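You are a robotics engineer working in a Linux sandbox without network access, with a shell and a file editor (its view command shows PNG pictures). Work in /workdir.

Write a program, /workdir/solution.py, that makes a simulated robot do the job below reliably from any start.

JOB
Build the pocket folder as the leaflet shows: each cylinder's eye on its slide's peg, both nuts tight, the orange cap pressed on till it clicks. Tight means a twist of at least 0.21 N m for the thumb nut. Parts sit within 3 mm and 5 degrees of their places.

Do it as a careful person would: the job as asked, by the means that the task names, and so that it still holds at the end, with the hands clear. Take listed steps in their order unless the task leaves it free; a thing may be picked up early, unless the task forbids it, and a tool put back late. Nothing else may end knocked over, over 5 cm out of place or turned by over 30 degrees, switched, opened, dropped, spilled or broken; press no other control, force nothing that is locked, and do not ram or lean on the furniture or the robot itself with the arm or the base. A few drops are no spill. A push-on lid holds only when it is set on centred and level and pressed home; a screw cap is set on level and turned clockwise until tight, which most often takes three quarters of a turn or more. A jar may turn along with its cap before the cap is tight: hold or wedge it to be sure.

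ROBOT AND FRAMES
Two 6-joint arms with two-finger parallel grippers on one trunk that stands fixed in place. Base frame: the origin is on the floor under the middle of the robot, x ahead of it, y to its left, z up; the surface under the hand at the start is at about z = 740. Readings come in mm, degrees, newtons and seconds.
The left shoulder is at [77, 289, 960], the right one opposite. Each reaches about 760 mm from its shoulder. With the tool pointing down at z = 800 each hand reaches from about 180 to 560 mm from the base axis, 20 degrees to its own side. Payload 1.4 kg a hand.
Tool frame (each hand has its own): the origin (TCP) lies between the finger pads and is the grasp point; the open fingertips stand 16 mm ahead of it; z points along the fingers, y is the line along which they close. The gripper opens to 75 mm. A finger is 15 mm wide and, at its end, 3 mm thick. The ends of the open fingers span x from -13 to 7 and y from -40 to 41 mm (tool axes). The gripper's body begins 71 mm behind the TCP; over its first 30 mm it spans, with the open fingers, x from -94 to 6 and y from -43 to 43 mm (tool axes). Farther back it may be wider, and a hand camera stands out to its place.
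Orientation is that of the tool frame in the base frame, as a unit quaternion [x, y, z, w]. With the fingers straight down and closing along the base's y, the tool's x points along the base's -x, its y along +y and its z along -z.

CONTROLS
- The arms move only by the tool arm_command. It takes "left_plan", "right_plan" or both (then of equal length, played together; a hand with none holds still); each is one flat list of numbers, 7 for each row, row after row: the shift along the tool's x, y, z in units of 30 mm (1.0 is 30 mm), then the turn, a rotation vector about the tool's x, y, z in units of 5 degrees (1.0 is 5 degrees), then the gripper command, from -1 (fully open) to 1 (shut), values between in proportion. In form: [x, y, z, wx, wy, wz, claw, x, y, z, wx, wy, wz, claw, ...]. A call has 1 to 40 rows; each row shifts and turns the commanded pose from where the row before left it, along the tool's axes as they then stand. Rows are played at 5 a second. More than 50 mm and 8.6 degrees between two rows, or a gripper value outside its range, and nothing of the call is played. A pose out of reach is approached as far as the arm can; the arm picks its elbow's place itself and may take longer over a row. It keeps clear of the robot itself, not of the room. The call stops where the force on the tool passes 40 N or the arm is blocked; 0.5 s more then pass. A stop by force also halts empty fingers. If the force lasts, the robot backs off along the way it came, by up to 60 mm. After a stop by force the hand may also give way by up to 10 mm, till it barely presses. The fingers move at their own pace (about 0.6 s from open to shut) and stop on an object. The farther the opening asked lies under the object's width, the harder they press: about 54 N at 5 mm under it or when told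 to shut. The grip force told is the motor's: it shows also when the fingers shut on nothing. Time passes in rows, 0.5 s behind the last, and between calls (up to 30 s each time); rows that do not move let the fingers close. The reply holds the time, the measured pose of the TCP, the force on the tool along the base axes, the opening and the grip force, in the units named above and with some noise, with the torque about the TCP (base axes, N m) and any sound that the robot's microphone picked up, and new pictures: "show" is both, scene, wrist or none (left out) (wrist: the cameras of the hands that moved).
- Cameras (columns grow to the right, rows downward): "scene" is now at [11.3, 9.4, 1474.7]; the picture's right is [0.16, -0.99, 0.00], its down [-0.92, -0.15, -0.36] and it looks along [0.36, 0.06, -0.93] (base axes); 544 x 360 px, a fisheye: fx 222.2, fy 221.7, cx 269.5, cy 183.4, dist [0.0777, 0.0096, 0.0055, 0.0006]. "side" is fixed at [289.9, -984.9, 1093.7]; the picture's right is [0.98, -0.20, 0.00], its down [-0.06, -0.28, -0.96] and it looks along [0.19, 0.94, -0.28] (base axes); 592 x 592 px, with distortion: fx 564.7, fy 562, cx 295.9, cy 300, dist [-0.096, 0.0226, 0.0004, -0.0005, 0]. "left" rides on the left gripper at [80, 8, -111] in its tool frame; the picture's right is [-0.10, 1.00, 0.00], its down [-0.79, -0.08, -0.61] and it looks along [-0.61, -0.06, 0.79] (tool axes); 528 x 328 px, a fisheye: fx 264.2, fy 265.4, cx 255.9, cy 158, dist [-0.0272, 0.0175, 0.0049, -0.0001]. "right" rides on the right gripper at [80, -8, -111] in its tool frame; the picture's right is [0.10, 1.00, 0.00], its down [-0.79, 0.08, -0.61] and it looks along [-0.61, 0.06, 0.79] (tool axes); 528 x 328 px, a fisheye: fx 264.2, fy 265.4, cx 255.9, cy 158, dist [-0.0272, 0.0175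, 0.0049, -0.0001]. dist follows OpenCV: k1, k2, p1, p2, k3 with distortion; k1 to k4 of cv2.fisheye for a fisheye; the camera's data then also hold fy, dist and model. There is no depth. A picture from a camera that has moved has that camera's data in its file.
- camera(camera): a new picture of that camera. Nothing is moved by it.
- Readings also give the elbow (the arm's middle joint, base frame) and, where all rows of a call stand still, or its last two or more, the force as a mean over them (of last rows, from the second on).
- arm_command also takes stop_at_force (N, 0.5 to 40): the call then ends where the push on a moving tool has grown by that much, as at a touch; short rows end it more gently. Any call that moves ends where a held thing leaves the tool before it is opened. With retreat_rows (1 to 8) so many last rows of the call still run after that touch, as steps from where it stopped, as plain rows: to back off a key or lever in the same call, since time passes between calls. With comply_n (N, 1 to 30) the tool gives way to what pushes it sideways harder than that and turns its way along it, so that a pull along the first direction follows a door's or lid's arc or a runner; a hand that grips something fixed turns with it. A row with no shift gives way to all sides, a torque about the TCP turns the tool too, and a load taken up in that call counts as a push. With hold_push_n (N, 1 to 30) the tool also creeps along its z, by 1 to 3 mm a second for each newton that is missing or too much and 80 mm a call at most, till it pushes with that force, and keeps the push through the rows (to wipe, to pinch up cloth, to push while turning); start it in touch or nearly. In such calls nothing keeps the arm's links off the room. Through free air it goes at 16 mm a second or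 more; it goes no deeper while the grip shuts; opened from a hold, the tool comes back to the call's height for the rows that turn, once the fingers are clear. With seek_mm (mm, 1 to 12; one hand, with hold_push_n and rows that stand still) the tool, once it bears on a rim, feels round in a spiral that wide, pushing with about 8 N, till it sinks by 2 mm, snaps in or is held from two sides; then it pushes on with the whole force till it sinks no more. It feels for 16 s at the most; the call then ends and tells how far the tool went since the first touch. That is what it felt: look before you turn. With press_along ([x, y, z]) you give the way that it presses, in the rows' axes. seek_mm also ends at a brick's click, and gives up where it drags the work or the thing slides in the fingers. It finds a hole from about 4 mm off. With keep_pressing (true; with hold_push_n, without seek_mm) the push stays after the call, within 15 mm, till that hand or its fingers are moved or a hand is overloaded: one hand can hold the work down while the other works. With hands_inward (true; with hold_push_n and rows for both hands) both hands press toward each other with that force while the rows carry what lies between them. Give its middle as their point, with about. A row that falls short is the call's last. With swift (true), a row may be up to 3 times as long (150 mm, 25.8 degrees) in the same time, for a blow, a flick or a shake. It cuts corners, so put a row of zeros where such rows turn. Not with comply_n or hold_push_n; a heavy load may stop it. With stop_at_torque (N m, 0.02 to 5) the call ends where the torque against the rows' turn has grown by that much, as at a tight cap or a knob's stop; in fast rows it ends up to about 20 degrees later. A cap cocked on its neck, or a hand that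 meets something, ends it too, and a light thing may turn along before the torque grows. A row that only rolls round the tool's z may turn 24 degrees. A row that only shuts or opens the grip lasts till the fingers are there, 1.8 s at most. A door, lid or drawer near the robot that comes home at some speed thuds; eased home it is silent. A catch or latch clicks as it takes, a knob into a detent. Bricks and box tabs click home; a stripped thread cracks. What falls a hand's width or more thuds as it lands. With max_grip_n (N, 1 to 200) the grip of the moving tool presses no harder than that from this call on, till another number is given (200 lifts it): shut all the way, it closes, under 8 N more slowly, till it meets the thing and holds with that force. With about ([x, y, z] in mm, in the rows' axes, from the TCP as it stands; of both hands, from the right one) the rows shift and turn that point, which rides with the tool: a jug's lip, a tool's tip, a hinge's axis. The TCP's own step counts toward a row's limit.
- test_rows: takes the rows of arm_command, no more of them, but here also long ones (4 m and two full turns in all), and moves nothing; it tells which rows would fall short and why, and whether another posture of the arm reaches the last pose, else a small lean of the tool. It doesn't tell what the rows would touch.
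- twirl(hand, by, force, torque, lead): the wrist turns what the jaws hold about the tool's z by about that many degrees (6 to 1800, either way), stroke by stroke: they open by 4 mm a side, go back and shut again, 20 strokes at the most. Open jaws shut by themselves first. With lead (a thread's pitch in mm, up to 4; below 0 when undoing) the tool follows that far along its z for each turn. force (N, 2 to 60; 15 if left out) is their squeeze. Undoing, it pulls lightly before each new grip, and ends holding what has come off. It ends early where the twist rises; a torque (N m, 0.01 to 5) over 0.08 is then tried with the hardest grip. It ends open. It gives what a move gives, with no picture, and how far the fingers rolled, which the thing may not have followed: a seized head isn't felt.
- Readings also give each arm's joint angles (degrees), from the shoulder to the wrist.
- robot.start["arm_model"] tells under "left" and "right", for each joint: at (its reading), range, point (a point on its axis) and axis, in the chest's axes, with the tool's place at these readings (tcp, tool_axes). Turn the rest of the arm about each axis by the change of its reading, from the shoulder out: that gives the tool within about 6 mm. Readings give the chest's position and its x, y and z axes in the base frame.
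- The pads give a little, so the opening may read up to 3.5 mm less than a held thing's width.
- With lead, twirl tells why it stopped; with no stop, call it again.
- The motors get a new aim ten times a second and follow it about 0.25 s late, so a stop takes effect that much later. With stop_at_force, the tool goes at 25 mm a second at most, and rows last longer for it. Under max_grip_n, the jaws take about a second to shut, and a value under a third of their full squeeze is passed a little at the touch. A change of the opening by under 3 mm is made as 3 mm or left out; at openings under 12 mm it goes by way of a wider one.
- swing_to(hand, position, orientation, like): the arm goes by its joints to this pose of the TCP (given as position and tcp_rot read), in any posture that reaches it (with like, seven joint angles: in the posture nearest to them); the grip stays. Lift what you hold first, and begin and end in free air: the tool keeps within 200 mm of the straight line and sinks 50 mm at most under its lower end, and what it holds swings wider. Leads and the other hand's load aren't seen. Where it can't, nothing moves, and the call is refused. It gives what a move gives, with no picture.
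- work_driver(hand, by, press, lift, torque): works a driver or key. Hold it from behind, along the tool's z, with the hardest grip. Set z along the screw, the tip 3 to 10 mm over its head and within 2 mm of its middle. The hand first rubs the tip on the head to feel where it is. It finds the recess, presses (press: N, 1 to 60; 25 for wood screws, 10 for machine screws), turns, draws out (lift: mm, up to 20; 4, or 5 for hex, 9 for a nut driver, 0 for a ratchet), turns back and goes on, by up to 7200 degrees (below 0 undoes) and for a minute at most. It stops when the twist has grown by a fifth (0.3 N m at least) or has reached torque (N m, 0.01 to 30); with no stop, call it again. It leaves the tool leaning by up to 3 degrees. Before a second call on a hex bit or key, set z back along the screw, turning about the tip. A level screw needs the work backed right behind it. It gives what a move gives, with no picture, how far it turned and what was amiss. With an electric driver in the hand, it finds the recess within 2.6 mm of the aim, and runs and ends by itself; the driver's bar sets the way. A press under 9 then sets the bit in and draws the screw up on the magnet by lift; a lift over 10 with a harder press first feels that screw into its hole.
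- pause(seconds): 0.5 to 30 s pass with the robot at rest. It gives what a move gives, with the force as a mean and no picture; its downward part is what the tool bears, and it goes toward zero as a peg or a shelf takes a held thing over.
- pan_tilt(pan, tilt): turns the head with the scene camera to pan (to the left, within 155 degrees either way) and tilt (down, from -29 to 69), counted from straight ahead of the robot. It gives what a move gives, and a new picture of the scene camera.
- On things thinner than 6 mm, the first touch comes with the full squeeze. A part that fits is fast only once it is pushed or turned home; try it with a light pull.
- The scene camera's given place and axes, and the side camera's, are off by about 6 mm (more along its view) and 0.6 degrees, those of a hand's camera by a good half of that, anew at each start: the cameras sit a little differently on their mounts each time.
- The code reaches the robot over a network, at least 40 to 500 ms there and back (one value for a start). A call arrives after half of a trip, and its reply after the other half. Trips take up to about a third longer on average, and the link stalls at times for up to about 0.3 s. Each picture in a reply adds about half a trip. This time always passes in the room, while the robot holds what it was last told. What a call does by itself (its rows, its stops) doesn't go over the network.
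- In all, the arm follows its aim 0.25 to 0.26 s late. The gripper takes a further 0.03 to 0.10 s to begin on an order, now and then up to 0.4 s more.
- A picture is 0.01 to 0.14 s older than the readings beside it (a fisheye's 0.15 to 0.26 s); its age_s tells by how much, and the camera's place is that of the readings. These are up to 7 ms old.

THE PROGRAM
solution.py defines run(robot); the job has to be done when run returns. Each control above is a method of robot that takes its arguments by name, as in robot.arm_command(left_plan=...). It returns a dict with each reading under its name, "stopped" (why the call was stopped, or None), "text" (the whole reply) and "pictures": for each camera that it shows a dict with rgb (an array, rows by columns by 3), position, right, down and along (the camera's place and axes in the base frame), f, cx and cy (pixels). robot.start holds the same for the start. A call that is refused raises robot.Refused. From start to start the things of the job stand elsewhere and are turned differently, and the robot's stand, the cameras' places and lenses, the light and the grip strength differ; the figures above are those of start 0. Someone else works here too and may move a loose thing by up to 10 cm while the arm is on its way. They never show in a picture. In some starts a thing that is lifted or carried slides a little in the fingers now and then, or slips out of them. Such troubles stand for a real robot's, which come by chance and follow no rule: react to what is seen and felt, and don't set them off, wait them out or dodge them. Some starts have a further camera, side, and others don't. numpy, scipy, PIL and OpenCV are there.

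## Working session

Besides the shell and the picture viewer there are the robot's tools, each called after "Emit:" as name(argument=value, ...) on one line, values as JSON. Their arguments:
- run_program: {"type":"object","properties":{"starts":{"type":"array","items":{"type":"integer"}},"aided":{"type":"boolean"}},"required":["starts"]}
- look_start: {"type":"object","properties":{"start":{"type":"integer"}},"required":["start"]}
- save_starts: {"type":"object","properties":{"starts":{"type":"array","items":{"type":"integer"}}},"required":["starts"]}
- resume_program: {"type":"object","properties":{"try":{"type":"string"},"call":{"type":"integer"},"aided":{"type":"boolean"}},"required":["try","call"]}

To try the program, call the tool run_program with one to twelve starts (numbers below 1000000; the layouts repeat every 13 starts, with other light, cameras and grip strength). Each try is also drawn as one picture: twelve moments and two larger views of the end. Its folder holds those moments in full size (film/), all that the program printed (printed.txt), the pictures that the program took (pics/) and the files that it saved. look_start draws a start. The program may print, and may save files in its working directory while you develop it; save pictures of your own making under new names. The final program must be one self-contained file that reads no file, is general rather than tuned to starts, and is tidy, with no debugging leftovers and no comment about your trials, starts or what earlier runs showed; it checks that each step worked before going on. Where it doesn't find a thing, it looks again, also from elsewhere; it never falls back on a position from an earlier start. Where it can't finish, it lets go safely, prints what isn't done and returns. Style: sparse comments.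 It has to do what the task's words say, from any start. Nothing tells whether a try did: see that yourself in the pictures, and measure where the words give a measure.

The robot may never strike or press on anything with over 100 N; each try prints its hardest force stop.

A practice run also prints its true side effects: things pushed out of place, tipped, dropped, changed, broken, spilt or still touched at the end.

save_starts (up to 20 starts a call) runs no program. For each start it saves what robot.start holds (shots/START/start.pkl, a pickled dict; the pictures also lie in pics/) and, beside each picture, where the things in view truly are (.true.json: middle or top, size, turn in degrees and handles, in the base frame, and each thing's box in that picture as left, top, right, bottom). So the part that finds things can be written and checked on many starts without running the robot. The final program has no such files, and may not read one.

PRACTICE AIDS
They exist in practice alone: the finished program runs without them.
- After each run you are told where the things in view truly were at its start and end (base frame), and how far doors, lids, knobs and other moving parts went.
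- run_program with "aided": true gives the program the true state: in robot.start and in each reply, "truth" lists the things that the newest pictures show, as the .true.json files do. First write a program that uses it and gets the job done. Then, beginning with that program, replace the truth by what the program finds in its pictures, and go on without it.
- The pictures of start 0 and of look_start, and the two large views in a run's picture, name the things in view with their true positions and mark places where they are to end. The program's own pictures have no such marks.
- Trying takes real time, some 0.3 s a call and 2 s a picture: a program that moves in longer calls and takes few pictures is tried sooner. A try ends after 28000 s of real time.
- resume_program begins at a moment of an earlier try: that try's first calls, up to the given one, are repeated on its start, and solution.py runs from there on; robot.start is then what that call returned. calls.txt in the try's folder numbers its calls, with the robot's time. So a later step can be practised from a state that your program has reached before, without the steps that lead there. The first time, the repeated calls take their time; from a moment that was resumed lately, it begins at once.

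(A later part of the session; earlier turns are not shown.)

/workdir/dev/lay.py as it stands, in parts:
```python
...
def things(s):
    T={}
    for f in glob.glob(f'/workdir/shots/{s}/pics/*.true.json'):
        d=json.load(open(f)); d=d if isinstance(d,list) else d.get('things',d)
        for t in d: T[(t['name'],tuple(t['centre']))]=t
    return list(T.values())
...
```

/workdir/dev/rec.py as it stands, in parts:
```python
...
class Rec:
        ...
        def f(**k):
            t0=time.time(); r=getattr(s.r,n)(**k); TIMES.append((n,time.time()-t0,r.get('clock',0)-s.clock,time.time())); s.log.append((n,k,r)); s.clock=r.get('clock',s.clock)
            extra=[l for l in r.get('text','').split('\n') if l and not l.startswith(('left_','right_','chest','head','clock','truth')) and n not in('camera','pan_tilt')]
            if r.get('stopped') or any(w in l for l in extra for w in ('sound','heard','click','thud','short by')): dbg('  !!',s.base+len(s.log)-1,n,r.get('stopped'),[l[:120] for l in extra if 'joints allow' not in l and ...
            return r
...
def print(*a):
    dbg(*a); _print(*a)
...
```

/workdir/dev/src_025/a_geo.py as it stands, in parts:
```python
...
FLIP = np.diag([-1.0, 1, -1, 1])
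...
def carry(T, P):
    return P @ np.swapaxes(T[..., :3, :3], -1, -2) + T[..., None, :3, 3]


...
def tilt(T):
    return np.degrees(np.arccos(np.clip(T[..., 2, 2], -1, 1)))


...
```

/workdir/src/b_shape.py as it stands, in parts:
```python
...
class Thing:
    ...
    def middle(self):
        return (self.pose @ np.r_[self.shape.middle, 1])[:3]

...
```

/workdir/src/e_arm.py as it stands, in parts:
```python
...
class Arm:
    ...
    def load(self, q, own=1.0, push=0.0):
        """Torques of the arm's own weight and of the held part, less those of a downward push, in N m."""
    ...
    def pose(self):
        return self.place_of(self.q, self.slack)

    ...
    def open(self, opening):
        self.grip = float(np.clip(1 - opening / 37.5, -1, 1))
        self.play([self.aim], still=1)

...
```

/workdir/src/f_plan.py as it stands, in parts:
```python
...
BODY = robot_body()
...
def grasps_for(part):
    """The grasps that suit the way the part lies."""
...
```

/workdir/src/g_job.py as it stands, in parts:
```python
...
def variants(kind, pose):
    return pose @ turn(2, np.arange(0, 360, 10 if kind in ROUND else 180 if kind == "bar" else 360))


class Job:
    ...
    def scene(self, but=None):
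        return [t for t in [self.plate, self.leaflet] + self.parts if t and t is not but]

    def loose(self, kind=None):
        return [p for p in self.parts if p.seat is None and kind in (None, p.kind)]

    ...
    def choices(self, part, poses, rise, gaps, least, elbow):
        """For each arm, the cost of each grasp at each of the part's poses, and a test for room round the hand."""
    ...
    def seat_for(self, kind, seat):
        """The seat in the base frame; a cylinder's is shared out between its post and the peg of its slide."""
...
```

```bash
cd /workdir; cat dev/p1.py; cat dev/p7.py; cat dev/chaos.py; cat dev/res.sh; cat dev/_res.py; cat dev/lib.py; cat dev/zoom.py
```

```text
from lib import *
import lay
from d1 import PL
LEAF={}
class Fake:
    def __init__(s): s.start=pickle.load(open('/workdir/shots/0/start.pkl','rb'))
def world(s):
    job=Job(Fake()); job.plate=Thing('plate',planar(*PL[s],DECK,0))
    if s==12: job.leaflet=Thing('leaflet',planar(740,-16,TABLE,0))
    else:
        L,V=pickle.load(open(f'/workdir/runs/013_start{s}/log.pkl','rb')); v=View(L[3][2]['pictures']['scene']); p=find_plate(v); job.leaflet=find_leaflet(v,p); job.leaflet.pose=job.plate.pose@inv(p.pose)@job.leaflet.pose
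    job.parts=[Thing(KIND[t['name']],planar(*t['centre'][:2],TABLE,t['yaw'])) for t in lay.things(s) if t['name'] in KIND]
    return job
if __name__=='__main__':
 for s in map(int,sys.argv[1:]):
    job=world(s); t0=time.time(); out=[]
    for kind,seats in job.todo.items():
        n=0
        while seats and n<20:
            n+=1
            goals=np.vstack([variants(kind,job.plate.pose@seat) for seat in seats])
            plans=[job.plan(p,goals)+(p,) for p in job.loose(kind)]
            if not plans: out.append('MISSING'); break
            cost,hand,goal,direct,part=min(plans,key=lambda p:p[0])
            if not hand:
                r=np.hypot(part.middle[0]-60,abs(part.middle[1])-300)
                try:
                    t1=time.time(); arm,op,T,d=plan_drag(job.arms,part,job.scene(part)) or (_ for _ in ()).throw(Trouble()); q=arm.joints_for(T); out.append(f'[{kind[:3]} r{r:.0f} {time.time()-t1:.1f}s op{op} tip{(inv(part.pose)@T@[2,-np.sign(T[2,1])*(op/2+2.8),16,1])[:3].round()} lean{tilt(T@FLIP):.0f} q3={q[2]:.0f} q6={q[5]:.0f} d{norm(d):.0f}]'); part.pose=shift(*d)@part.pose
                except Trouble: out.append(f'[{kind[:3]} FAIL {r:.0f}]'); seats.pop(); job.parts.remove(part)
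                continue
            arm,G,w=hand
            out.append(f'{kind[:3]}{"" if direct else "*"}{"X" if w==39.7 else ""}{arm.name[0]}{tilt(G@FLIP):.0f}:{cost:.0f}'); part.pose=goal; job.busy=arm
            if direct: part.seat=goal; del seats[int(np.argmin([norm((job.plate.pose@seat-goal)[:3,3]) for seat in seats]))]
    print(s,f'{time.time()-t0:.0f}s',*out,flush=True)
from p1 import *
job=world(4); job.parts=[]
for kind in TUMBLES:
    t0=time.time(); print(kind,len(tumbled_grasps(kind)[0]),f'{time.time()-t0:.1f}s')
    for rest,n in TUMBLES[kind]:
        for yaw in 0,90,200:
          for x,y,z in (380,-150,TABLE),(600,80,DECK):
            part=Thing(kind,planar(x,y,z,yaw)@grounded(kind,rest)); job.parts=[part]; out=[]; t0=time.time()
            for step in range(4):
                cost,hand,goal,_=job.plan(part,None)
                if not hand: out.append('FAIL'); break
                arm,G,w=hand; out.append(f'{arm.name[0]} w{w} pick{tilt(part.pose@G@FLIP):.0f} put{tilt(goal@G@FLIP):.0f} tilt{tilt(goal):.0f} c{cost:.0f}')
                r=min((r for r,_ in rests(kind)),key=lambda r:abs(tilt(goal)-tilt(r)) if kind in ROUND else tilt(goal@inv(r)))
                if tilt(r)<1: break
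                best=max((turn(2,a)@r@turn(2,b) for a in range(0,360,5) for b in (range(0,360,15) if kind in ROUND else [0])),key=lambda R:np.trace(R.T@goal))
                part.pose=shift(*goal[:2,3],TABLE)@grounded(kind,best)
            print('  ',rest[2,:3].round(1),yaw,x,f'{time.time()-t0:.1f}s',*out,sep=' | ',flush=True)
# drops parts on purpose, to practise the recovery
CH=dict(rng=np.random.default_rng(SEED+int(os.getcwd().split("start")[-1])),left={},when=None)
_pick,_line,_go=Job.pick,Job.line_up,Job.go
def tr(job,arm,kind,near):
    r=job.robot.camera(camera=arm.name); r2=job.robot.camera(camera='scene')
    T={tuple(t['centre']):t for t in r.get('truth',[])+r2.get('truth',[]) if KIND.get(t['name'])==kind and norm((np.array(t['centre'])-near)[:2])<120}
    return [(*map(int,t['centre']),int(t['yaw']),t['tilt']) for t in T.values()]
def drop(job,arm):
    part=arm.held; CH['when']=None; at=(arm.pose@arm.hold)[:3,3]
    arm.open(arm.width+5); arm.play([arm.aim],still=3); arm.opening=0.0
    dbg('DROP',part.kind,at,CH['how'],tr(job,arm,part.kind,at))
    raise Trouble('dropped on purpose')
def pick(job,part,arm,grasp,width):
    key=part.kind,len(job.todo[part.kind])
    ok=_pick(job,part,arm,grasp,width)
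    if ok and key not in CH['left'] and CH['rng'].random()<RATE.get(part.kind,RATE[None]):
        CH['left'][key]=1; CH['when']=CH['how']=CH['rng'].choice(['lift','way','seat','seat'])
        if CH['when']=='lift': drop(job,arm)
    return ok
def go(job,arm,T,opening=None):
    if arm.held and CH['when']=='way':
        aims=list(route(arm,T,job.scene(arm.held)))+[arm.reachable(T)]
        k=CH['rng'].uniform(.3,.95); p=[arm.q]+aims; i=len(p)//2-1 if len(p)>2 else 0
        arm.play(arm.aims(p[1:i+1]+[p[i]+(p[i+1]-p[i])*k])); drop(job,arm)
    _go(job,arm,T,opening)
def line_up(job,arm,pose,pins):
    if CH['when']=='seat':
        arm.arrive(arm.raised(arm.reachable(pose@inv(arm.hold)),CH['rng'].uniform(9,28)),0); drop(job,arm)
    _line(job,arm,pose,pins)
Job.pick,Job.line_up,Job.go=pick,line_up,go
#!/bin/sh
# res.sh RUN CALL [STOP]
cd /workdir; d=$(ls -d runs/$1*| head -n1)
cat > dev/_res.py <<F
def run(robot):
    job,k=restore('/workdir/$d/cp_$2.pkl',robot); STOP[0]='$3'
    try: job.carry_on()
    finally: save()
F
dev/mk.sh dev/_res.py; echo $d; date
def run(robot):
    job,k=restore('/workdir/runs/018_start0/cp_490.pkl',robot); STOP[0]='none'
    try: job.carry_on()
    finally: save()
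import glob,os,pickle,sys,time
os.environ['OMP_NUM_THREADS']='1'
dbg=lambda *a: None
exec(''.join(open(f).read() for f in sorted(glob.glob('/workdir/src/[a-y]_*.py'))))
np.set_printoptions(precision=2,suppress=True,linewidth=180)
KIND={'pocket template':'template','long folding slide':'long slide','short folding slide':'short slide','air cylinder':'cylinder','bridge bar':'bar','spacer sleeve':'sleeve','thumb nut':'nut','size coding cap':'cap'}
def draw(view,things,sc=2,flip=True,mask=False):
    im=cv2.resize(view.rgb[...,::-1],None,fx=sc,fy=sc,interpolation=cv2.INTER_CUBIC)
    for t in things:
        for u,v in view.outline(t,things)[1]:
            cv2.circle(im,(int(((u+.5)*sc-.5)*16),int(((v+.5)*sc-.5)*16)),10,(255,0,255),-1,cv2.LINE_AA,4)
    if mask:
        m=cv2.resize(view.free.astype(np.uint8),None,fx=sc,fy=sc,interpolation=cv2.INTER_NEAREST)
        im[cv2.morphologyEx(m,cv2.MORPH_GRADIENT,np.ones((2,2)))>0]=(0,255,255)
    return im[::-1,::-1].copy() if flip else im
def sheet(ims,cols,name='a'):
    H=max(i.shape[0] for i in ims); W=max(i.shape[1] for i in ims)
    M=np.zeros((H*((len(ims)+cols-1)//cols),W*cols,3),np.uint8)
    for k,im in enumerate(ims): M[k//cols*H:k//cols*H+im.shape[0],k%cols*W:k%cols*W+im.shape[1]]=im
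    cv2.imwrite(f'/workdir/v/{name}.png',M)
def readT(r,h):
    T=shift(*r[h+'_position']); T[:3,:3]=Rotation.from_quat(r[h+'_tcp_rot']).as_matrix(); return T
from sv import *
# zoom.py RUN kind[:r] view...   close crop about the nearest thing of that kind
run,kind=sys.argv[1:3]; raw=kind.endswith(':r'); kind=kind.split(':')[0].replace('_',' '); L,V=load(run); ims=[]
for k in map(int,sys.argv[3:]):
    v,th=getview(L,V,k); c=v.pose[:3,3]
    t=min([t for t in th if t.kind==kind],key=lambda t:norm(t.middle-c)); u,w=v.pixels(t.middle[None])[0]
    h=int(t.shape.radius*1.25*264/norm(t.middle-c))+6; sc=400/(2*h)
    M=np.array([[-sc,0,200+sc*u],[0,-sc,200+sc*w]]); im=cv2.warpAffine(((v.rgb[...,::-1]/255.)**.7*255).astype(np.uint8),M,(400,400),flags=cv2.INTER_CUBIC)
    if not raw:
        for s in th:
            for p in v.outline(s,th)[1]: cv2.circle(im,tuple((M@np.r_[p,1]*16).astype(int).tolist()),16,(255,0,255),-1,cv2.LINE_AA,4)
    cv2.putText(im,str(k),(5,20),0,.7,(0,255,255),2); ims.append(im)
sheet(ims,4)
```

```bash
cd /workdir/dev; cat > off.py <<'E'
from lib import *
class Fake:
    def __init__(s): s.start=pickle.load(open('/workdir/shots/0/start.pkl','rb'))
def restore(run,n):
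    path=glob.glob(f'/workdir/runs/{run}*/cp_{n}.pkl')[0]
    D=pickle.load(open(path,'rb')); job=Job(Fake()); things=[]
    for d in D['things']:
        t=Thing(d['kind'],d['pose']); vars(t).update({x:y for x,y in d.items() if x!='shape'}); things.append(t)
    vars(job).update(D['job'])
    job.plate,job.leaflet,job.parts=things[0],things[1],things[2:]
    for a,d in zip(job.arms,D['arms']):
        vars(a).update(d); a.held=None
    job.busy={a.name:a for a in job.arms}.get(D['busy'])
    return job
def topview(job,extra=(),name='a'):
    im=np.full((900,1400,3),255,np.uint8); f=lambda P:np.round(np.c_[700-P[:,1],900-P[:,0]]).astype(np.int32)
    for t in job.scene()+[BODY]+list(extra):
        for c in t.shape.corners:
            cv2.polylines(im,[cv2.convexHull(f(carry(t.pose,c)))],True,(0,0,255) if t in extra else (0,0,0),1)
        cv2.putText(im,t.kind[:3],tuple(f(t.middle[None])[0].tolist()),0,.4,(200,0,0))
    cv2.imwrite(f'/workdir/v/{name}.png',im)
E
cat > t1.py <<'E'
from off import *
job=restore('026_start9',32); part=job.loose('template')[0]
goals=np.vstack([variants('template',job.seat_for('template',s)) for s in job.todo['template']])
G,widths,_=grasps_for(part)
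picks,pick_room=job.choices(part,part.pose[None],30,(14,9),3,28)
places,place_room=job.choices(part,goals,18,(8,),1.5,38)
for a in 0,1:
  for i in range(len(G)):
    if np.isfinite(places[a,0,i]) or np.isfinite(picks[a,0,i]): print(a,i,G[i][:3,3].round(),tilt(G[i]@FLIP).round(),picks[a,0,i].round(1),places[a,0,i].round(1),np.round(place_room(a,0,i),1) if np.isfinite(places[a,0,i]) else '')
topview(job)
E
python3 t1.py
```

```text
0 4 [  0. -19.  23.] 5.0 inf 2.0 0.7
0 5 [  0. -20.  23.] 10.0 inf 0.6 0.7
0 6 [ -0. -21.  23.] 15.0 inf 0.6 0.7
0 7 [ -0. -22.  23.] 20.0 inf 0.7 0.7
0 8 [ -0. -23.  23.] 25.0 inf 0.8 0.7
0 9 [ -0. -24.  23.] 30.0 inf 1.0 0.7
0 10 [ -0. -25.  23.] 35.0 inf 1.2 0.7
0 11 [ -0. -26.  23.] 40.0 inf 1.4 0.7
0 12 [ -0. -26.  22.] 45.0 inf 1.6 0.7
0 13 [ -0. -27.  22.] 50.0 inf 1.9 0.7
0 14 [ -0. -28.  21.] 55.0 inf 2.2 2.2
0 15 [ -0. -25.  22.] 15.0 0.6 inf 
0 16 [ -0. -24.  22.] 10.0 0.6 inf 
0 17 [ -0. -23.  22.] 5.0 0.5 inf 
0 18 [ -0. -22.  22.] 0.0 0.5 inf 
0 19 [ -0. -21.  23.] 5.0 0.5 inf 
0 20 [ -0. -20.  23.] 10.0 0.6 inf 
0 21 [  0. -19.  23.] 15.0 0.6 inf 
0 22 [  0. -18.  23.] 20.0 0.7 inf 
0 23 [  0. -17.  23.] 25.0 0.9 inf 
0 24 [  0. -16.  23.] 30.0 1.4 inf 
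0 25 [  0. -15.  23.] 35.0 2.0 inf 
0 35 [ 0. -5. 23.] 10.0 inf 0.8 0.7
0 36 [-0. -6. 23.] 15.0 inf 0.1 0.7
0 37 [-0. -7. 23.] 20.0 inf 0.2 0.7
0 38 [-0. -8. 23.] 25.0 inf 0.3 0.7
0 39 [-0. -9. 23.] 30.0 inf 0.5 0.7
0 40 [ -0. -10.  23.] 35.0 inf 0.7 0.7
0 41 [ -0. -11.  23.] 40.0 inf 0.9 0.7
0 42 [ -0. -11.  22.] 45.0 inf 1.1 0.7
0 43 [ -0. -12.  22.] 50.0 inf 1.4 0.7
0 44 [ -0. -13.  21.] 55.0 inf 1.7 inf
0 45 [ -0. -10.  22.] 15.0 0.1 inf 
0 46 [-0. -9. 22.] 10.0 0.1 inf 
0 47 [-0. -8. 22.] 5.0 0.0 inf 
0 48 [-0. -7. 22.] 0.0 0.0 inf 
0 49 [-0. -6. 23.] 5.0 0.0 inf 
0 50 [-0. -5. 23.] 10.0 0.1 inf 
0 51 [ 0. -4. 23.] 15.0 0.1 inf 
0 52 [ 0. -3. 23.] 20.0 0.3 inf 
0 53 [ 0. -2. 23.] 25.0 0.6 inf 
0 54 [ 0. -1. 23.] 30.0 1.1 inf 
0 65 [ 0. 10. 23.] 10.0 inf 3.4 0.7
0 66 [-0.  9. 23.] 15.0 inf 0.9 0.7
0 67 [-0.  8. 23.] 20.0 inf 0.7 0.7
0 68 [-0.  7. 23.] 25.0 inf 0.8 0.7
0 69 [-0.  6. 23.] 30.0 inf 1.0 0.7
0 70 [-0.  5. 23.] 35.0 inf 1.2 0.7
0 71 [-0.  4. 23.] 40.0 inf 1.4 0.7
0 72 [-0.  4. 22.] 45.0 inf 1.6 0.7
0 73 [-0.  3. 22.] 50.0 inf 1.9 0.7
0 74 [-0.  2. 21.] 55.0 inf 2.2 inf
0 75 [-0.  5. 22.] 15.0 0.6 inf 
0 76 [-0.  6. 22.] 10.0 0.6 inf 
0 77 [-0.  7. 22.] 5.0 0.5 inf 
0 78 [-0.  8. 22.] 0.0 0.5 inf 
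0 79 [-0.  9. 23.] 5.0 0.5 inf 
0 80 [-0. 10. 23.] 10.0 0.6 inf 
0 81 [ 0. 11. 23.] 15.0 0.6 inf 
0 82 [ 0. 12. 23.] 20.0 0.9 inf 
0 83 [ 0. 13. 23.] 25.0 1.3 inf 
0 84 [ 0. 14. 23.] 30.0 2.0 inf 
1 3 [  0. -18.  22.] 0.0 inf 0.9 0.7
1 4 [  0. -19.  23.] 5.0 inf 0.5 0.7
1 5 [  0. -20.  23.] 10.0 inf 0.6 0.7
1 6 [ -0. -21.  23.] 15.0 inf 0.6 0.7
1 7 [ -0. -22.  23.] 20.0 inf 0.7 0.7
1 8 [ -0. -23.  23.] 25.0 inf 0.8 0.7
1 9 [ -0. -24.  23.] 30.0 inf 1.0 0.7
1 10 [ -0. -25.  23.] 35.0 inf 1.2 0.7
1 11 [ -0. -26.  23.] 40.0 inf 1.4 0.7
1 12 [ -0. -26.  22.] 45.0 inf 1.6 0.7
1 13 [ -0. -27.  22.] 50.0 inf 1.9 0.7
1 14 [ -0. -28.  21.] 55.0 inf 2.2 inf
1 33 [ 0. -3. 22.] 0.0 inf 2.2 0.7
1 34 [ 0. -4. 23.] 5.0 inf 0.2 0.7
1 35 [ 0. -5. 23.] 10.0 inf 0.1 0.7
1 36 [-0. -6. 23.] 15.0 inf 0.1 0.7
1 37 [-0. -7. 23.] 20.0 inf 0.2 0.7
1 38 [-0. -8. 23.] 25.0 inf 0.3 0.7
1 39 [-0. -9. 23.] 30.0 inf 0.5 0.7
1 40 [ -0. -10.  23.] 35.0 inf 0.7 0.7
1 41 [ -0. -11.  23.] 40.0 inf 0.9 0.7
1 42 [ -0. -11.  22.] 45.0 inf 1.1 0.7
1 43 [ -0. -12.  22.] 50.0 inf 1.4 inf
1 44 [ -0. -13.  21.] 55.0 inf 1.7 inf
1 64 [ 0. 11. 23.] 5.0 inf 1.7 0.7
1 65 [ 0. 10. 23.] 10.0 inf 0.6 0.7
1 66 [-0.  9. 23.] 15.0 inf 0.6 0.7
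1 67 [-0.  8. 23.] 20.0 inf 0.7 0.7
1 68 [-0.  7. 23.] 25.0 inf 0.8 0.7
1 69 [-0.  6. 23.] 30.0 inf 1.0 0.7
1 70 [-0.  5. 23.] 35.0 inf 1.2 0.7
1 71 [-0.  4. 23.] 40.0 inf 1.4 0.7
1 72 [-0.  4. 22.] 45.0 inf 1.6 0.7
1 73 [-0.  3. 22.] 50.0 inf 1.9 inf
1 74 [-0.  2. 21.] 55.0 inf 2.2 inf
```

View /workdir/v/a.png

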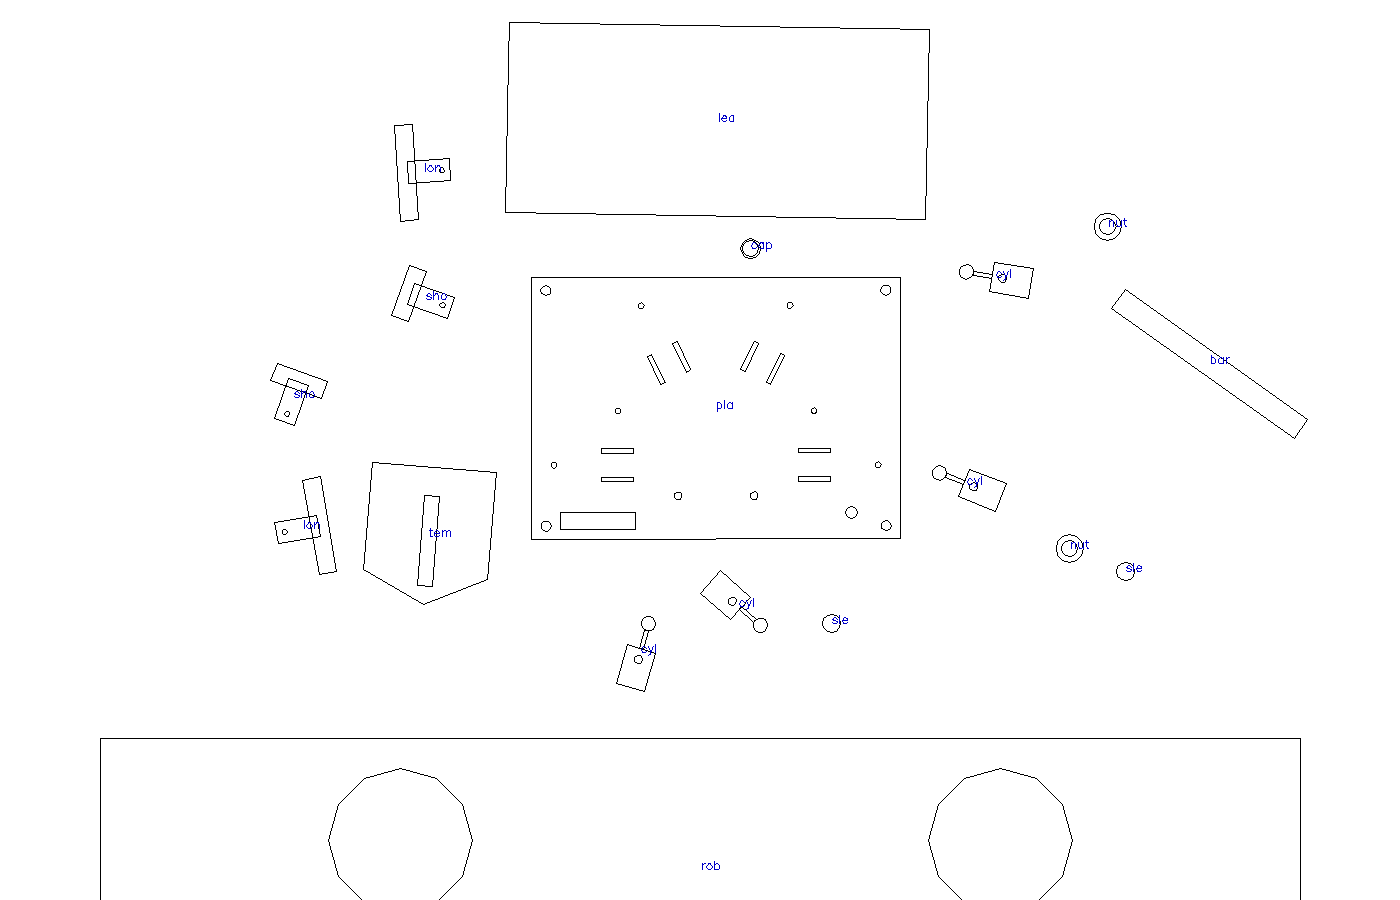

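```bash
cd /workdir; grep -v "poise" runs/026_start0/dbg.txt | awk '/CHECKPOINT 594/{f=1} f' | cut -c1-250 | head -75
```

```text
CHECKPOINT 594 before cylinder 1034s
PLAN cylinder [ 668.14 -277.63  756.85] 15.8 right False 30.0 29.6 [ 2. 61. 65. 22. 94.  4.] [ -24.   48.   88.   49.   60. -109.]
   look 154 #597 1040s r [-2.7 -0.9  1.3  0.  -0.3  0.1] pla:0.94/55 cyl:0.93/143 sle:0.93/120
  explain [('tem', np.float64(0.13), 0, False), ('tem', np.float64(0.09), 0, False), ('tem', np.float64(0.1), 0, False), ('tem', np.float64(0.06), 0, False), ('tem', np.float64(0.07), 0, False), ('tem', np.float64(0.07), 0, False)]
   look 155 #600 1044s r [ 2.1 -0.1  0.2 -0.1  0.3 -0.1] pla:0.69/62 cyl:0.87/123
 down [-2.41  2.3  -2.36  0.01 -0.22 -0.06] 3.2494869539212914
   look 156 #604 1048s r [ 0.1  0.3  0.4 -0.1  0.   0. ] pla:0.68/58 cyl:0.82/93
 shut 29.6 [ 2.77 -0.04  1.49  0.06  0.33 -0.28]
DROP cylinder [ 496.16 -402.4   793.06] way [(463, -363, 755, -173, 90)]
Trying again: dropped on purpose.
 gone cylinder [ 496.78 -400.38  813.04]
   look 157 #616 1068s r [-0.1 -0.4  0.3  0.1 -0.   0. ] pla:0.95/193 nut:0.98/102 bar:0.95/85 nut:0.96/84 sle:0.93/60 cap:0.79/90 sle:0.96/91 sle:0.96/91
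  explain [('cyl', np.float64(0.5), 89, np.True_), ('cyl', np.float64(0.77), 90, np.True_), ('cyl', np.float64(0.53), 89, np.True_), ('cyl', np.float64(0.55), 90, np.True_), ('cyl', np.float64(0.34), 14, np.True_), ('cyl', np.float64(0.27), 10, np.Tr
  explain []
  explain [('tem', np.float64(0.08), 0, False), ('tem', np.float64(0.08), 0, False), ('tem', np.float64(0.04), 0, False), ('tem', np.float64(0.06), 0, False), ('tem', np.float64(0.08), 0, False)]
 new cylinder [ 474.37 -359.26  755.56] 0.77 91 True []
PLAN cylinder [ 474.37 -359.26  755.56] 26.0 right False 90.0 25.5 [-11.  30. 117.  11.  83. -20.] [ 10.  20. 134.  17. 108.  66.]
   look 158 #618 1074s r [ 0.2 -0.2  0.  -0.  -0.1  0.1] pla:0.91/251 nut:0.96/104 bar:0.95/76 nut:0.79/13 cap:0.80/114 sle:0.97/110 sle:0.97/110 cyl:0.88/86
  explain []
   look 159 #622 1080s r [ 0.  -0.2 -0.3  0.1  0.  -0. ] pla:0.87/229 cyl:0.91/81
 down [ 0.3   0.37 -0.72  0.08 -0.55  0.11] 0.5903793175293686
   look 160 #624 1082s r [-0.1  0.2  0.2 -0.1 -0.  -0. ] pla:0.89/236 cyl:0.88/49
 shut 25.7 [-0.46 -0.   -0.78 -0.36 -0.57  0.05]
   look 161 #627 1089s r [-0.3 -0.1 -0.1 -0.1  0.1 -0.1] pla:0.87/172 cyl:0.92/55 [-0.2 -0.   0.1  0.3  0.1  0.2]
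 gone cylinder [ 373.81 -279.53  755.58]
   look 162 #635 1103s r [ 0.3 -0.2 -0.   0.1  0.  -0. ] pla:0.90/148 nut:0.95/88 bar:0.93/37 nut:0.91/52 cap:0.74/41 sle:0.93/26 sle:0.93/26
  explain [('cyl', np.float64(0.45), 90, np.False_), ('cyl', np.float64(0.39), 90, False), ('cyl', np.float64(0.65), 89, False), ('cyl', np.float64(0.36), 89, False), ('cyl', np.float64(0.33), 0, False), ('cyl', np.float64(0.21), 0, False), ('cyl', n
  explain []
 new cylinder [ 374.04 -279.95  754.8 ] 0.65 90 False []
PLAN cylinder [ 374.04 -279.95  754.8 ] 25.6 right False 90.0 39.7 [ 10.  30. 117.  30.  89. -24.] [ 11.  29. 119.  29.  89. -32.]
   look 163 #637 1107s r [ 0.2 -0.2  0.7 -0.1  0.1  0.3] pla:0.92/116 nut:0.95/104 bar:0.96/68 cap:0.80/106 sle:0.98/98 sle:0.98/98 cyl:0.87/157
  explain []
  explain []
   look 164 #640 1111s r [-0.   0.  -0.1  0.1 -0.  -0.1] pla:0.91/88 cyl:0.89/169
 down [-0.04 -0.87 -2.66  0.3  -0.22 -0.26] 2.656257861674362
   look 165 #643 1114s r [-0.   0.3  0.3 -0.1 -0.1  0. ] pla:0.89/73 cyl:0.88/154
 shut 39.4 [ 0.82 -0.11 -0.72  0.24  0.28 -0.34]
   look 166 #646 1117s r [-0.1  0.1 -0.2 -0.   0.   0. ] pla:0.86/93 cyl:0.86/154 [-0.  -0.3  0.1 -0.1 -0.1 -0.1]
 gone cylinder [ 374.4  -280.61  754.92]
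   look 167 #654 1130s r [ 0.3  0.2 -0.1 -0.1 -0.1 -0. ] pla:0.89/147 nut:0.95/87 bar:0.91/36 nut:0.94/56 cap:0.71/45 sle:0.92/22 sle:0.92/22
  explain [('cyl', np.float64(0.42), 90, False), ('cyl', np.float64(0.4), 89, False), ('cyl', np.float64(0.66), 89, False), ('cyl', np.float64(0.47), 90, np.False_), ('cyl', np.float64(0.2), 0, False), ('cyl', np.float64(0.24), 0, False), ('cyl', np.
  explain []
 new cylinder [ 374.28 -280.83  754.8 ] 0.66 90 False []
PLAN cylinder [ 374.28 -280.83  754.8 ] 25.6 right False 90.0 39.7 [ 11.  29. 119.  29.  89. -32.] [  8.  31. 115.  31.  89. -15.]
   look 168 #656 1134s r [ 0.4 -0.5  0.6  0.   0.1  0.2] pla:0.91/97 nut:0.96/104 bar:0.89/24 nut:0.86/12 cap:0.77/110 sle:0.96/101 sle:0.96/101 cyl:0.86/157
  explain []
   look 169 #659 1138s r [-0.   0.1 -0.   0.1  0.1 -0.1] pla:0.78/57 cyl:0.93/169
 down [ 0.46  0.07 -1.44  0.03  0.23 -0.11] 1.4395386705556348
   look 170 #661 1140s r [-0.2  0.2  0.2 -0.1 -0.  -0. ] pla:0.84/53 cyl:0.88/155
 shut 39.4 [-0.23 -0.11 -1.39  0.11  0.13 -0.14]
   look 171 #664 1144s r [ 0.1  0.2 -0.  -0.   0.  -0.1] pla:0.91/129 cyl:0.85/155 [ 0.  -0.3  0.1 -0.5 -0.1 -0.1]
 gone cylinder [ 373.62 -280.52  755.02]
   look 172 #672 1156s r [-0.1  0.2  0.1 -0.2 -0.1  0. ] pla:0.92/147 nut:0.95/87 bar:0.93/36 nut:0.94/56 cap:0.70/49 sle:0.91/20 sle:0.91/20
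  explain [('cyl', np.float64(0.49), 90, np.False_), ('cyl', np.float64(0.67), 90, False), ('cyl', np.float64(0.38), 89, False), ('cyl', np.float64(0.39), 90, False), ('cyl', np.float64(0.19), 0, np.False_), ('cyl', np.float64(0.19), 0, False), ('cyl
  explain []
  explain []
 new cylinder [ 373.78 -280.88  754.8 ] 0.67 90 False []
PLAN cylinder [ 373.78 -280.88  754.8 ] 25.6 right False 90.0 39.7 [  8.  31. 116.  31.  89. -15.] [ 11.  29. 119.  29.  89. -32.]
   look 173 #674 1159s r [ 0.2 -0.5  0.2  0.2  0.   0. ] pla:0.91/139 nut:0.96/105 bar:0.97/78 cap:0.84/32 sle:0.98/96 sle:0.98/96 cyl:0.87/157
  explain [('tem', np.float64(0.03), 0, False), ('tem', np.float64(0.0), 0, False), ('tem', np.float64(0.02), 0, False), ('tem', np.float64(0.01), 0, False), ('tem', np.float64(0.01), 0, False), ('tem', np.float64(0.01), 0, False), ('tem', np.float64
   look 174 #677 1164s r [ 0.1 -0.  -0.  -0.   0.1  0.1] pla:0.87/134 cyl:0.92/169
 down [ 0.03  0.08 -1.74 -0.07  0.08 -0.03] 1.7412414992060121
   look 175 #680 1167s r [-0.1  0.2  0.4 -0.1 -0.1  0. ] pla:0.88/123 cyl:0.89/153
 shut 39.0 [ 0.2  -0.13 -0.72 -0.2   0.38 -0.06]
   look 176 #683 1171s r [ 0.   0.2 -0.1 -0.   0.  -0. ] pla:0.85/93 cyl:0.86/153 [ 0.  -0.3  0.1 -0.2 -0.1 -0.1]
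 gone cylinder [ 373.84 -280.16  754.96]
   look 177 #691 1183s r [ 0.2  0.2  0.  -0.1 -0.1 -0. ] pla:0.91/147 nut:0.96/87 bar:0.93/37 nut:0.94/56 cap:0.69/48 sle:0.89/22 sle:0.85/22
  explain [('cyl', np.float64(0.54), 90, np.False_), ('cyl', np.float64(0.38), 89, False), ('cyl', np.float64(0.67), 90, False), ('cyl', np.float64(0.38), 90, False), ('cyl', np.float64(0.2), 0, False), ('cyl', np.float64(0.25), 0, False), ('cyl', np
  explain []
 new cylinder [ 373.58 -280.33  754.8 ] 0.67 90 False []
PLAN cylinder [ 373.58 -280.33  754.8 ] 25.6 right False 90.0 39.7 [ 11.  29. 119.  29.  89. -33.] [  8.  31. 115.  31.  89. -15.]
   look 178 #693 1188s r [ 0.1 -0.3  0.1  0.1  0.   0.1] pla:0.90/96 nut:0.96/104 bar:0.92/24 nut:0.85/11 cap:0.79/110 sle:0.97/101 sle:0.97/101 cyl:0.84/157
  explain []
   look 179 #696 1192s r [ 0.1 -0.   0.2 -0.1  0.1  0. ] pla:0.78/59 cyl:0.92/169
 down [-0.81  0.55 -2.   -0.22  0.2  -0.03] 1.9988139961286606
```

```bash
cd /workdir; for s in 0 7 8; do echo == $s; grep -E "DROP|SEATED|Trying" runs/026_start$s/dbg.txt | cut -c1-200 | head -60; done
```

```text
== 0
DROP template [522.79 -18.71 775.1 ] seat [(513, -24, 768, -90, 4)]
Trying again: dropped on purpose.
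SEATED template True True [-0.02  0.31  0.49  0.26  0.04 -0.31] [(506, -20, 762, -90, 0)]
DROP long slide [ 508.17 -101.83  773.47] seat [(490, -100, 766, -89, 4)]
SEATED long slide True True [-11.98   0.35   2.16   0.52   4.08   0.48] [(490, -100, 766, -89, 4)]
Trying again: the long slide is not home.
SEATED long slide True True [-0.66  0.17 -0.44  0.3  -0.31 -0.43] [(491, -109, 764, -90, 0)]
DROP long slide [507.24  70.86 769.36] seat [(491, 61, 766, 91, 4)]
SEATED long slide True True [-3.18 -0.71  0.97 -1.07  0.    2.01] [(491, 61, 766, 91, 4)]
Trying again: the long slide is not home.
SEATED long slide True True [ 0.71  0.33  0.23  0.22  0.89 -0.28] [(491, 71, 764, 90, 0)]
DROP short slide [599.54 -55.86 771.92] seat [(586, -64, 764, -26, 0)]
SEATED short slide True True [ 0.68 -0.39  0.11 -0.29 -0.54 -0.57] []
DROP short slide [535.19 230.5  792.73] way [(524, 220, 752, 120, 0)]
Trying again: dropped on purpose.
SEATED short slide True True [ 0.28  0.35 -0.05  0.17 -0.74 -0.44] [(585, 24, 764, 25, 0)]
DROP cylinder [ 507.12 -151.69  782.15] seat [(504, -141, 773, -108, 23)]
SEATED cylinder False True [-0. -0.  0.  0.  0. -0.] [(504, -141, 773, -108, 23)]
Trying again: the cylinder is not home.
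SEATED cylinder True True [ 0.24 -0.55  0.66  0.13 -0.16 -0.2 ] [(491, 118, 769, 89, 0)]
DROP cylinder [ 508.15 -150.02  785.47] seat [(504, -141, 769, -95, 0)]
SEATED cylinder True True [-16.56  14.21  -0.12  -0.11  -0.2   -4.39] [(504, -141, 769, -95, 0)]
Trying again: the cylinder is not home.
SEATED cylinder True True [ 0.84 -0.46  0.76 -0.16 -0.43  0.15] [(491, -158, 769, -90, 0)]
DROP cylinder [ 290.57 -178.74  773.46] lift [(303, -200, 757, 147, 0)]
Trying again: dropped on purpose.
SEATED cylinder True True [-0.5   0.27  0.78  0.11 -0.02 -0.12] [(629, -84, 769, -25, 0)]
DROP cylinder [ 496.16 -402.4   793.06] way [(463, -363, 755, -173, 90)]
Trying again: dropped on purpose.
== 7
DROP template [608.56 318.01 760.02] lift [(610, 334, 750, 105, 0)]
Trying again: dropped on purpose.
SEATED template True True [-0.15  0.46  0.48  0.15 -0.06 -0.11] [(507, 30, 762, -90, 0)]
DROP long slide [497.48 100.44 782.98] seat [(504, 106, 770, 86, 5)]
Trying again: dropped on purpose.
SEATED long slide True True [-0.28 -0.51  0.56  0.41 -0.03 -0.19] [(491, -60, 764, -90, 0)]
DROP long slide [493.43 102.04 773.94] seat [(498, 108, 770, 88, 6)]
SEATED long slide True True [-10.87  -7.62   5.61   0.39  -4.19  -2.6 ] [(498, 108, 770, 88, 6)]
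Trying again: the long slide is not home.
SEATED long slide True True [-0.25 -0.33 -0.28 -0.46 -0.41 -0.15] [(491, 120, 764, 90, 0)]
DROP short slide [625.6  249.85 802.13] way [(628, 260, 752, 70, 0)]
Trying again: dropped on purpose.
Trying again: the left arm fell short: stopped in row 8 (left hand): the held thing left the tool; the commanded pose is now the measured one.
SEATED short slide True True [-0.14  1.    0.94 -0.51 -0.09  0.18] [(585, 74, 764, 25, 0)]
DROP short slide [586.75 -24.63 771.49] seat [(594, -17, 769, -29, 10), (585, 74, 764, 25, 0)]
SEATED short slide True True [ 7.9   0.64  5.19  0.7  10.49 -2.78] [(594, -17, 769, -29, 10)]
Trying again: the short slide is not home.
SEATED short slide True True [-1.16 -0.2   2.18  0.27  3.44  0.17] [(585, -13, 766, -25, 3)]
DROP cylinder [475.53 107.59 820.03] way [(373, 78, 755, 109, 90)]
Trying again: dropped on purpose.
SEATED cylinder True True [ 0.16 -0.1   0.44 -0.22  0.02  0.11] [(491, -108, 769, -89, 0)]
DROP cylinder [ 599.06 -336.26  764.53] lift [(596, -317, 757, -117, 0)]
Trying again: dropped on purpose.
SEATED cylinder True True [ 0.31  0.25  0.14 -0.1  -0.29  0.22] [(491, 168, 769, 91, 0)]
DROP cylinder [323.2   50.8  793.23] way [(362, 56, 777, -179, 90)]
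Trying again: dropped on purpose.
SEATED cylinder True True [ 0.22 -0.6   0.56  0.25 -0.06 -0.18] [(629, 94, 769, 25, 0)]
DROP cylinder [ 595.16 -331.37  771.11] lift [(597, -312, 757, -128, 0)]
Trying again: dropped on purpose.
SEATED cylinder True True [-0.1   0.21  0.4   1.32  0.16 -0.38] [(627, -34, 769, -26, 0)]
DROP sleeve [546.63 -79.   815.81] seat []
SEATED sleeve False True [ 0. -0.  0. -0.  0.  0.] []
Trying again: the sleeve is not home.
SEATED sleeve True True [ 0.28 -0.21  0.73  0.27 -0.09  0.  ] [(545, -68, 763, 32, 180)]
DROP sleeve [546.   112.95 809.83] seat [(609, 112, 761, -110, 90)]
SEATED sleeve False True [0. 0. 0. 0. 0. 0.] []
Trying again: the sleeve is not home.
Trying again: the sleeve is out of reach.
Trying again: the sleeve is out of reach.
Trying again: the sleeve is out of reach.
Trying again: the sleeve is out of reach.
Trying again: the sleeve is out of reach.
Trying again: the sleeve is out of reach.
== 8
SEATED template True True [-0.42  0.41  0.36  0.04 -0.1   0.26] [(456, -20, 762, -90, 0)]
DROP long slide [633.38 225.02 764.95] lift [(612, 328, 752, -175, 0), (621, 217, 752, 82, 0)]
Trying again: dropped on purpose.
SEATED long slide True True [ 0.34 -0.11 -0.24 -0.36 -0.17 -0.28] [(441, 71, 764, 90, 0)]
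DROP long slide [463.43 -94.97 781.59] seat [(455, -94, 770, -91, 5)]
Trying again: dropped on purpose.
SEATED long slide True True [-0.45  0.36  0.1   0.11 -0.46  0.65] [(441, -110, 764, -89, 0)]
SEATED short slide True True [-1.39 -0.45  1.21 -0.68  1.    0.85] [(535, -63, 764, -25, 0)]
DROP short slide [552.75  26.5  778.35] seat [(545, 21, 770, 26, 0), (535, -63, 764, -25, 0)]
Trying again: dropped on purpose.
SEATED short slide True True [-1.5   0.77  2.42 -0.59  2.7  -0.57] [(535, 23, 766, 24, 3)]
Trying again: the short slide is not home.
SEATED short slide True True [-0.13  0.21  0.31 -0.68 -0.19  0.71] [(535, 24, 764, 26, 0)]
DROP cylinder [ 481.24 -312.9   782.96] way [(468, -320, 757, 144, 0)]
Trying again: dropped on purpose.
SEATED cylinder True True [ 0.63  0.54  0.72  0.19 -0.31 -0.05] [(441, -158, 769, -91, 0)]
SEATED cylinder True True [-0.42  0.29  0.37 -0.18 -0.03 -0.4 ] [(440, 117, 769, 90, 0)]
DROP cylinder [595.   -71.87 793.35] seat [(574, -58, 769, -36, 0)]
SEATED cylinder False True [ 0. -0.  0. -0.  0. -0.] []
Trying again: the cylinder is not home.
SEATED cylinder True True [-0.19 -0.2   0.88  0.43  0.09 -0.14] [(578, 45, 769, 25, 0)]
DROP cylinder [354.82 -76.46 825.77] way [(441, -158, 769, -91, 0)]
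Trying again: dropped on purpose.
SEATED cylinder True True [-0.66 -0.13  0.52 -0.33  0.    0.29] [(577, -84, 769, -25, 0)]
DROP sleeve [ 511.37 -119.87  849.59] way []
Trying again: dropped on purpose.
SEATED sleeve True True [ 0.59 -0.    0.67  0.09  0.02 -0.  ] [(495, -119, 763, -112, 0)]
Trying again: the sleeve is out of reach.
Trying again: the sleeve is out of reach.
Trying again: the sleeve is out of reach.
Trying again: the sleeve is out of reach.
Trying again: the sleeve is out of reach.
Trying again: the sleeve is out of reach.
Trying again: the sleeve is out of reach.
```

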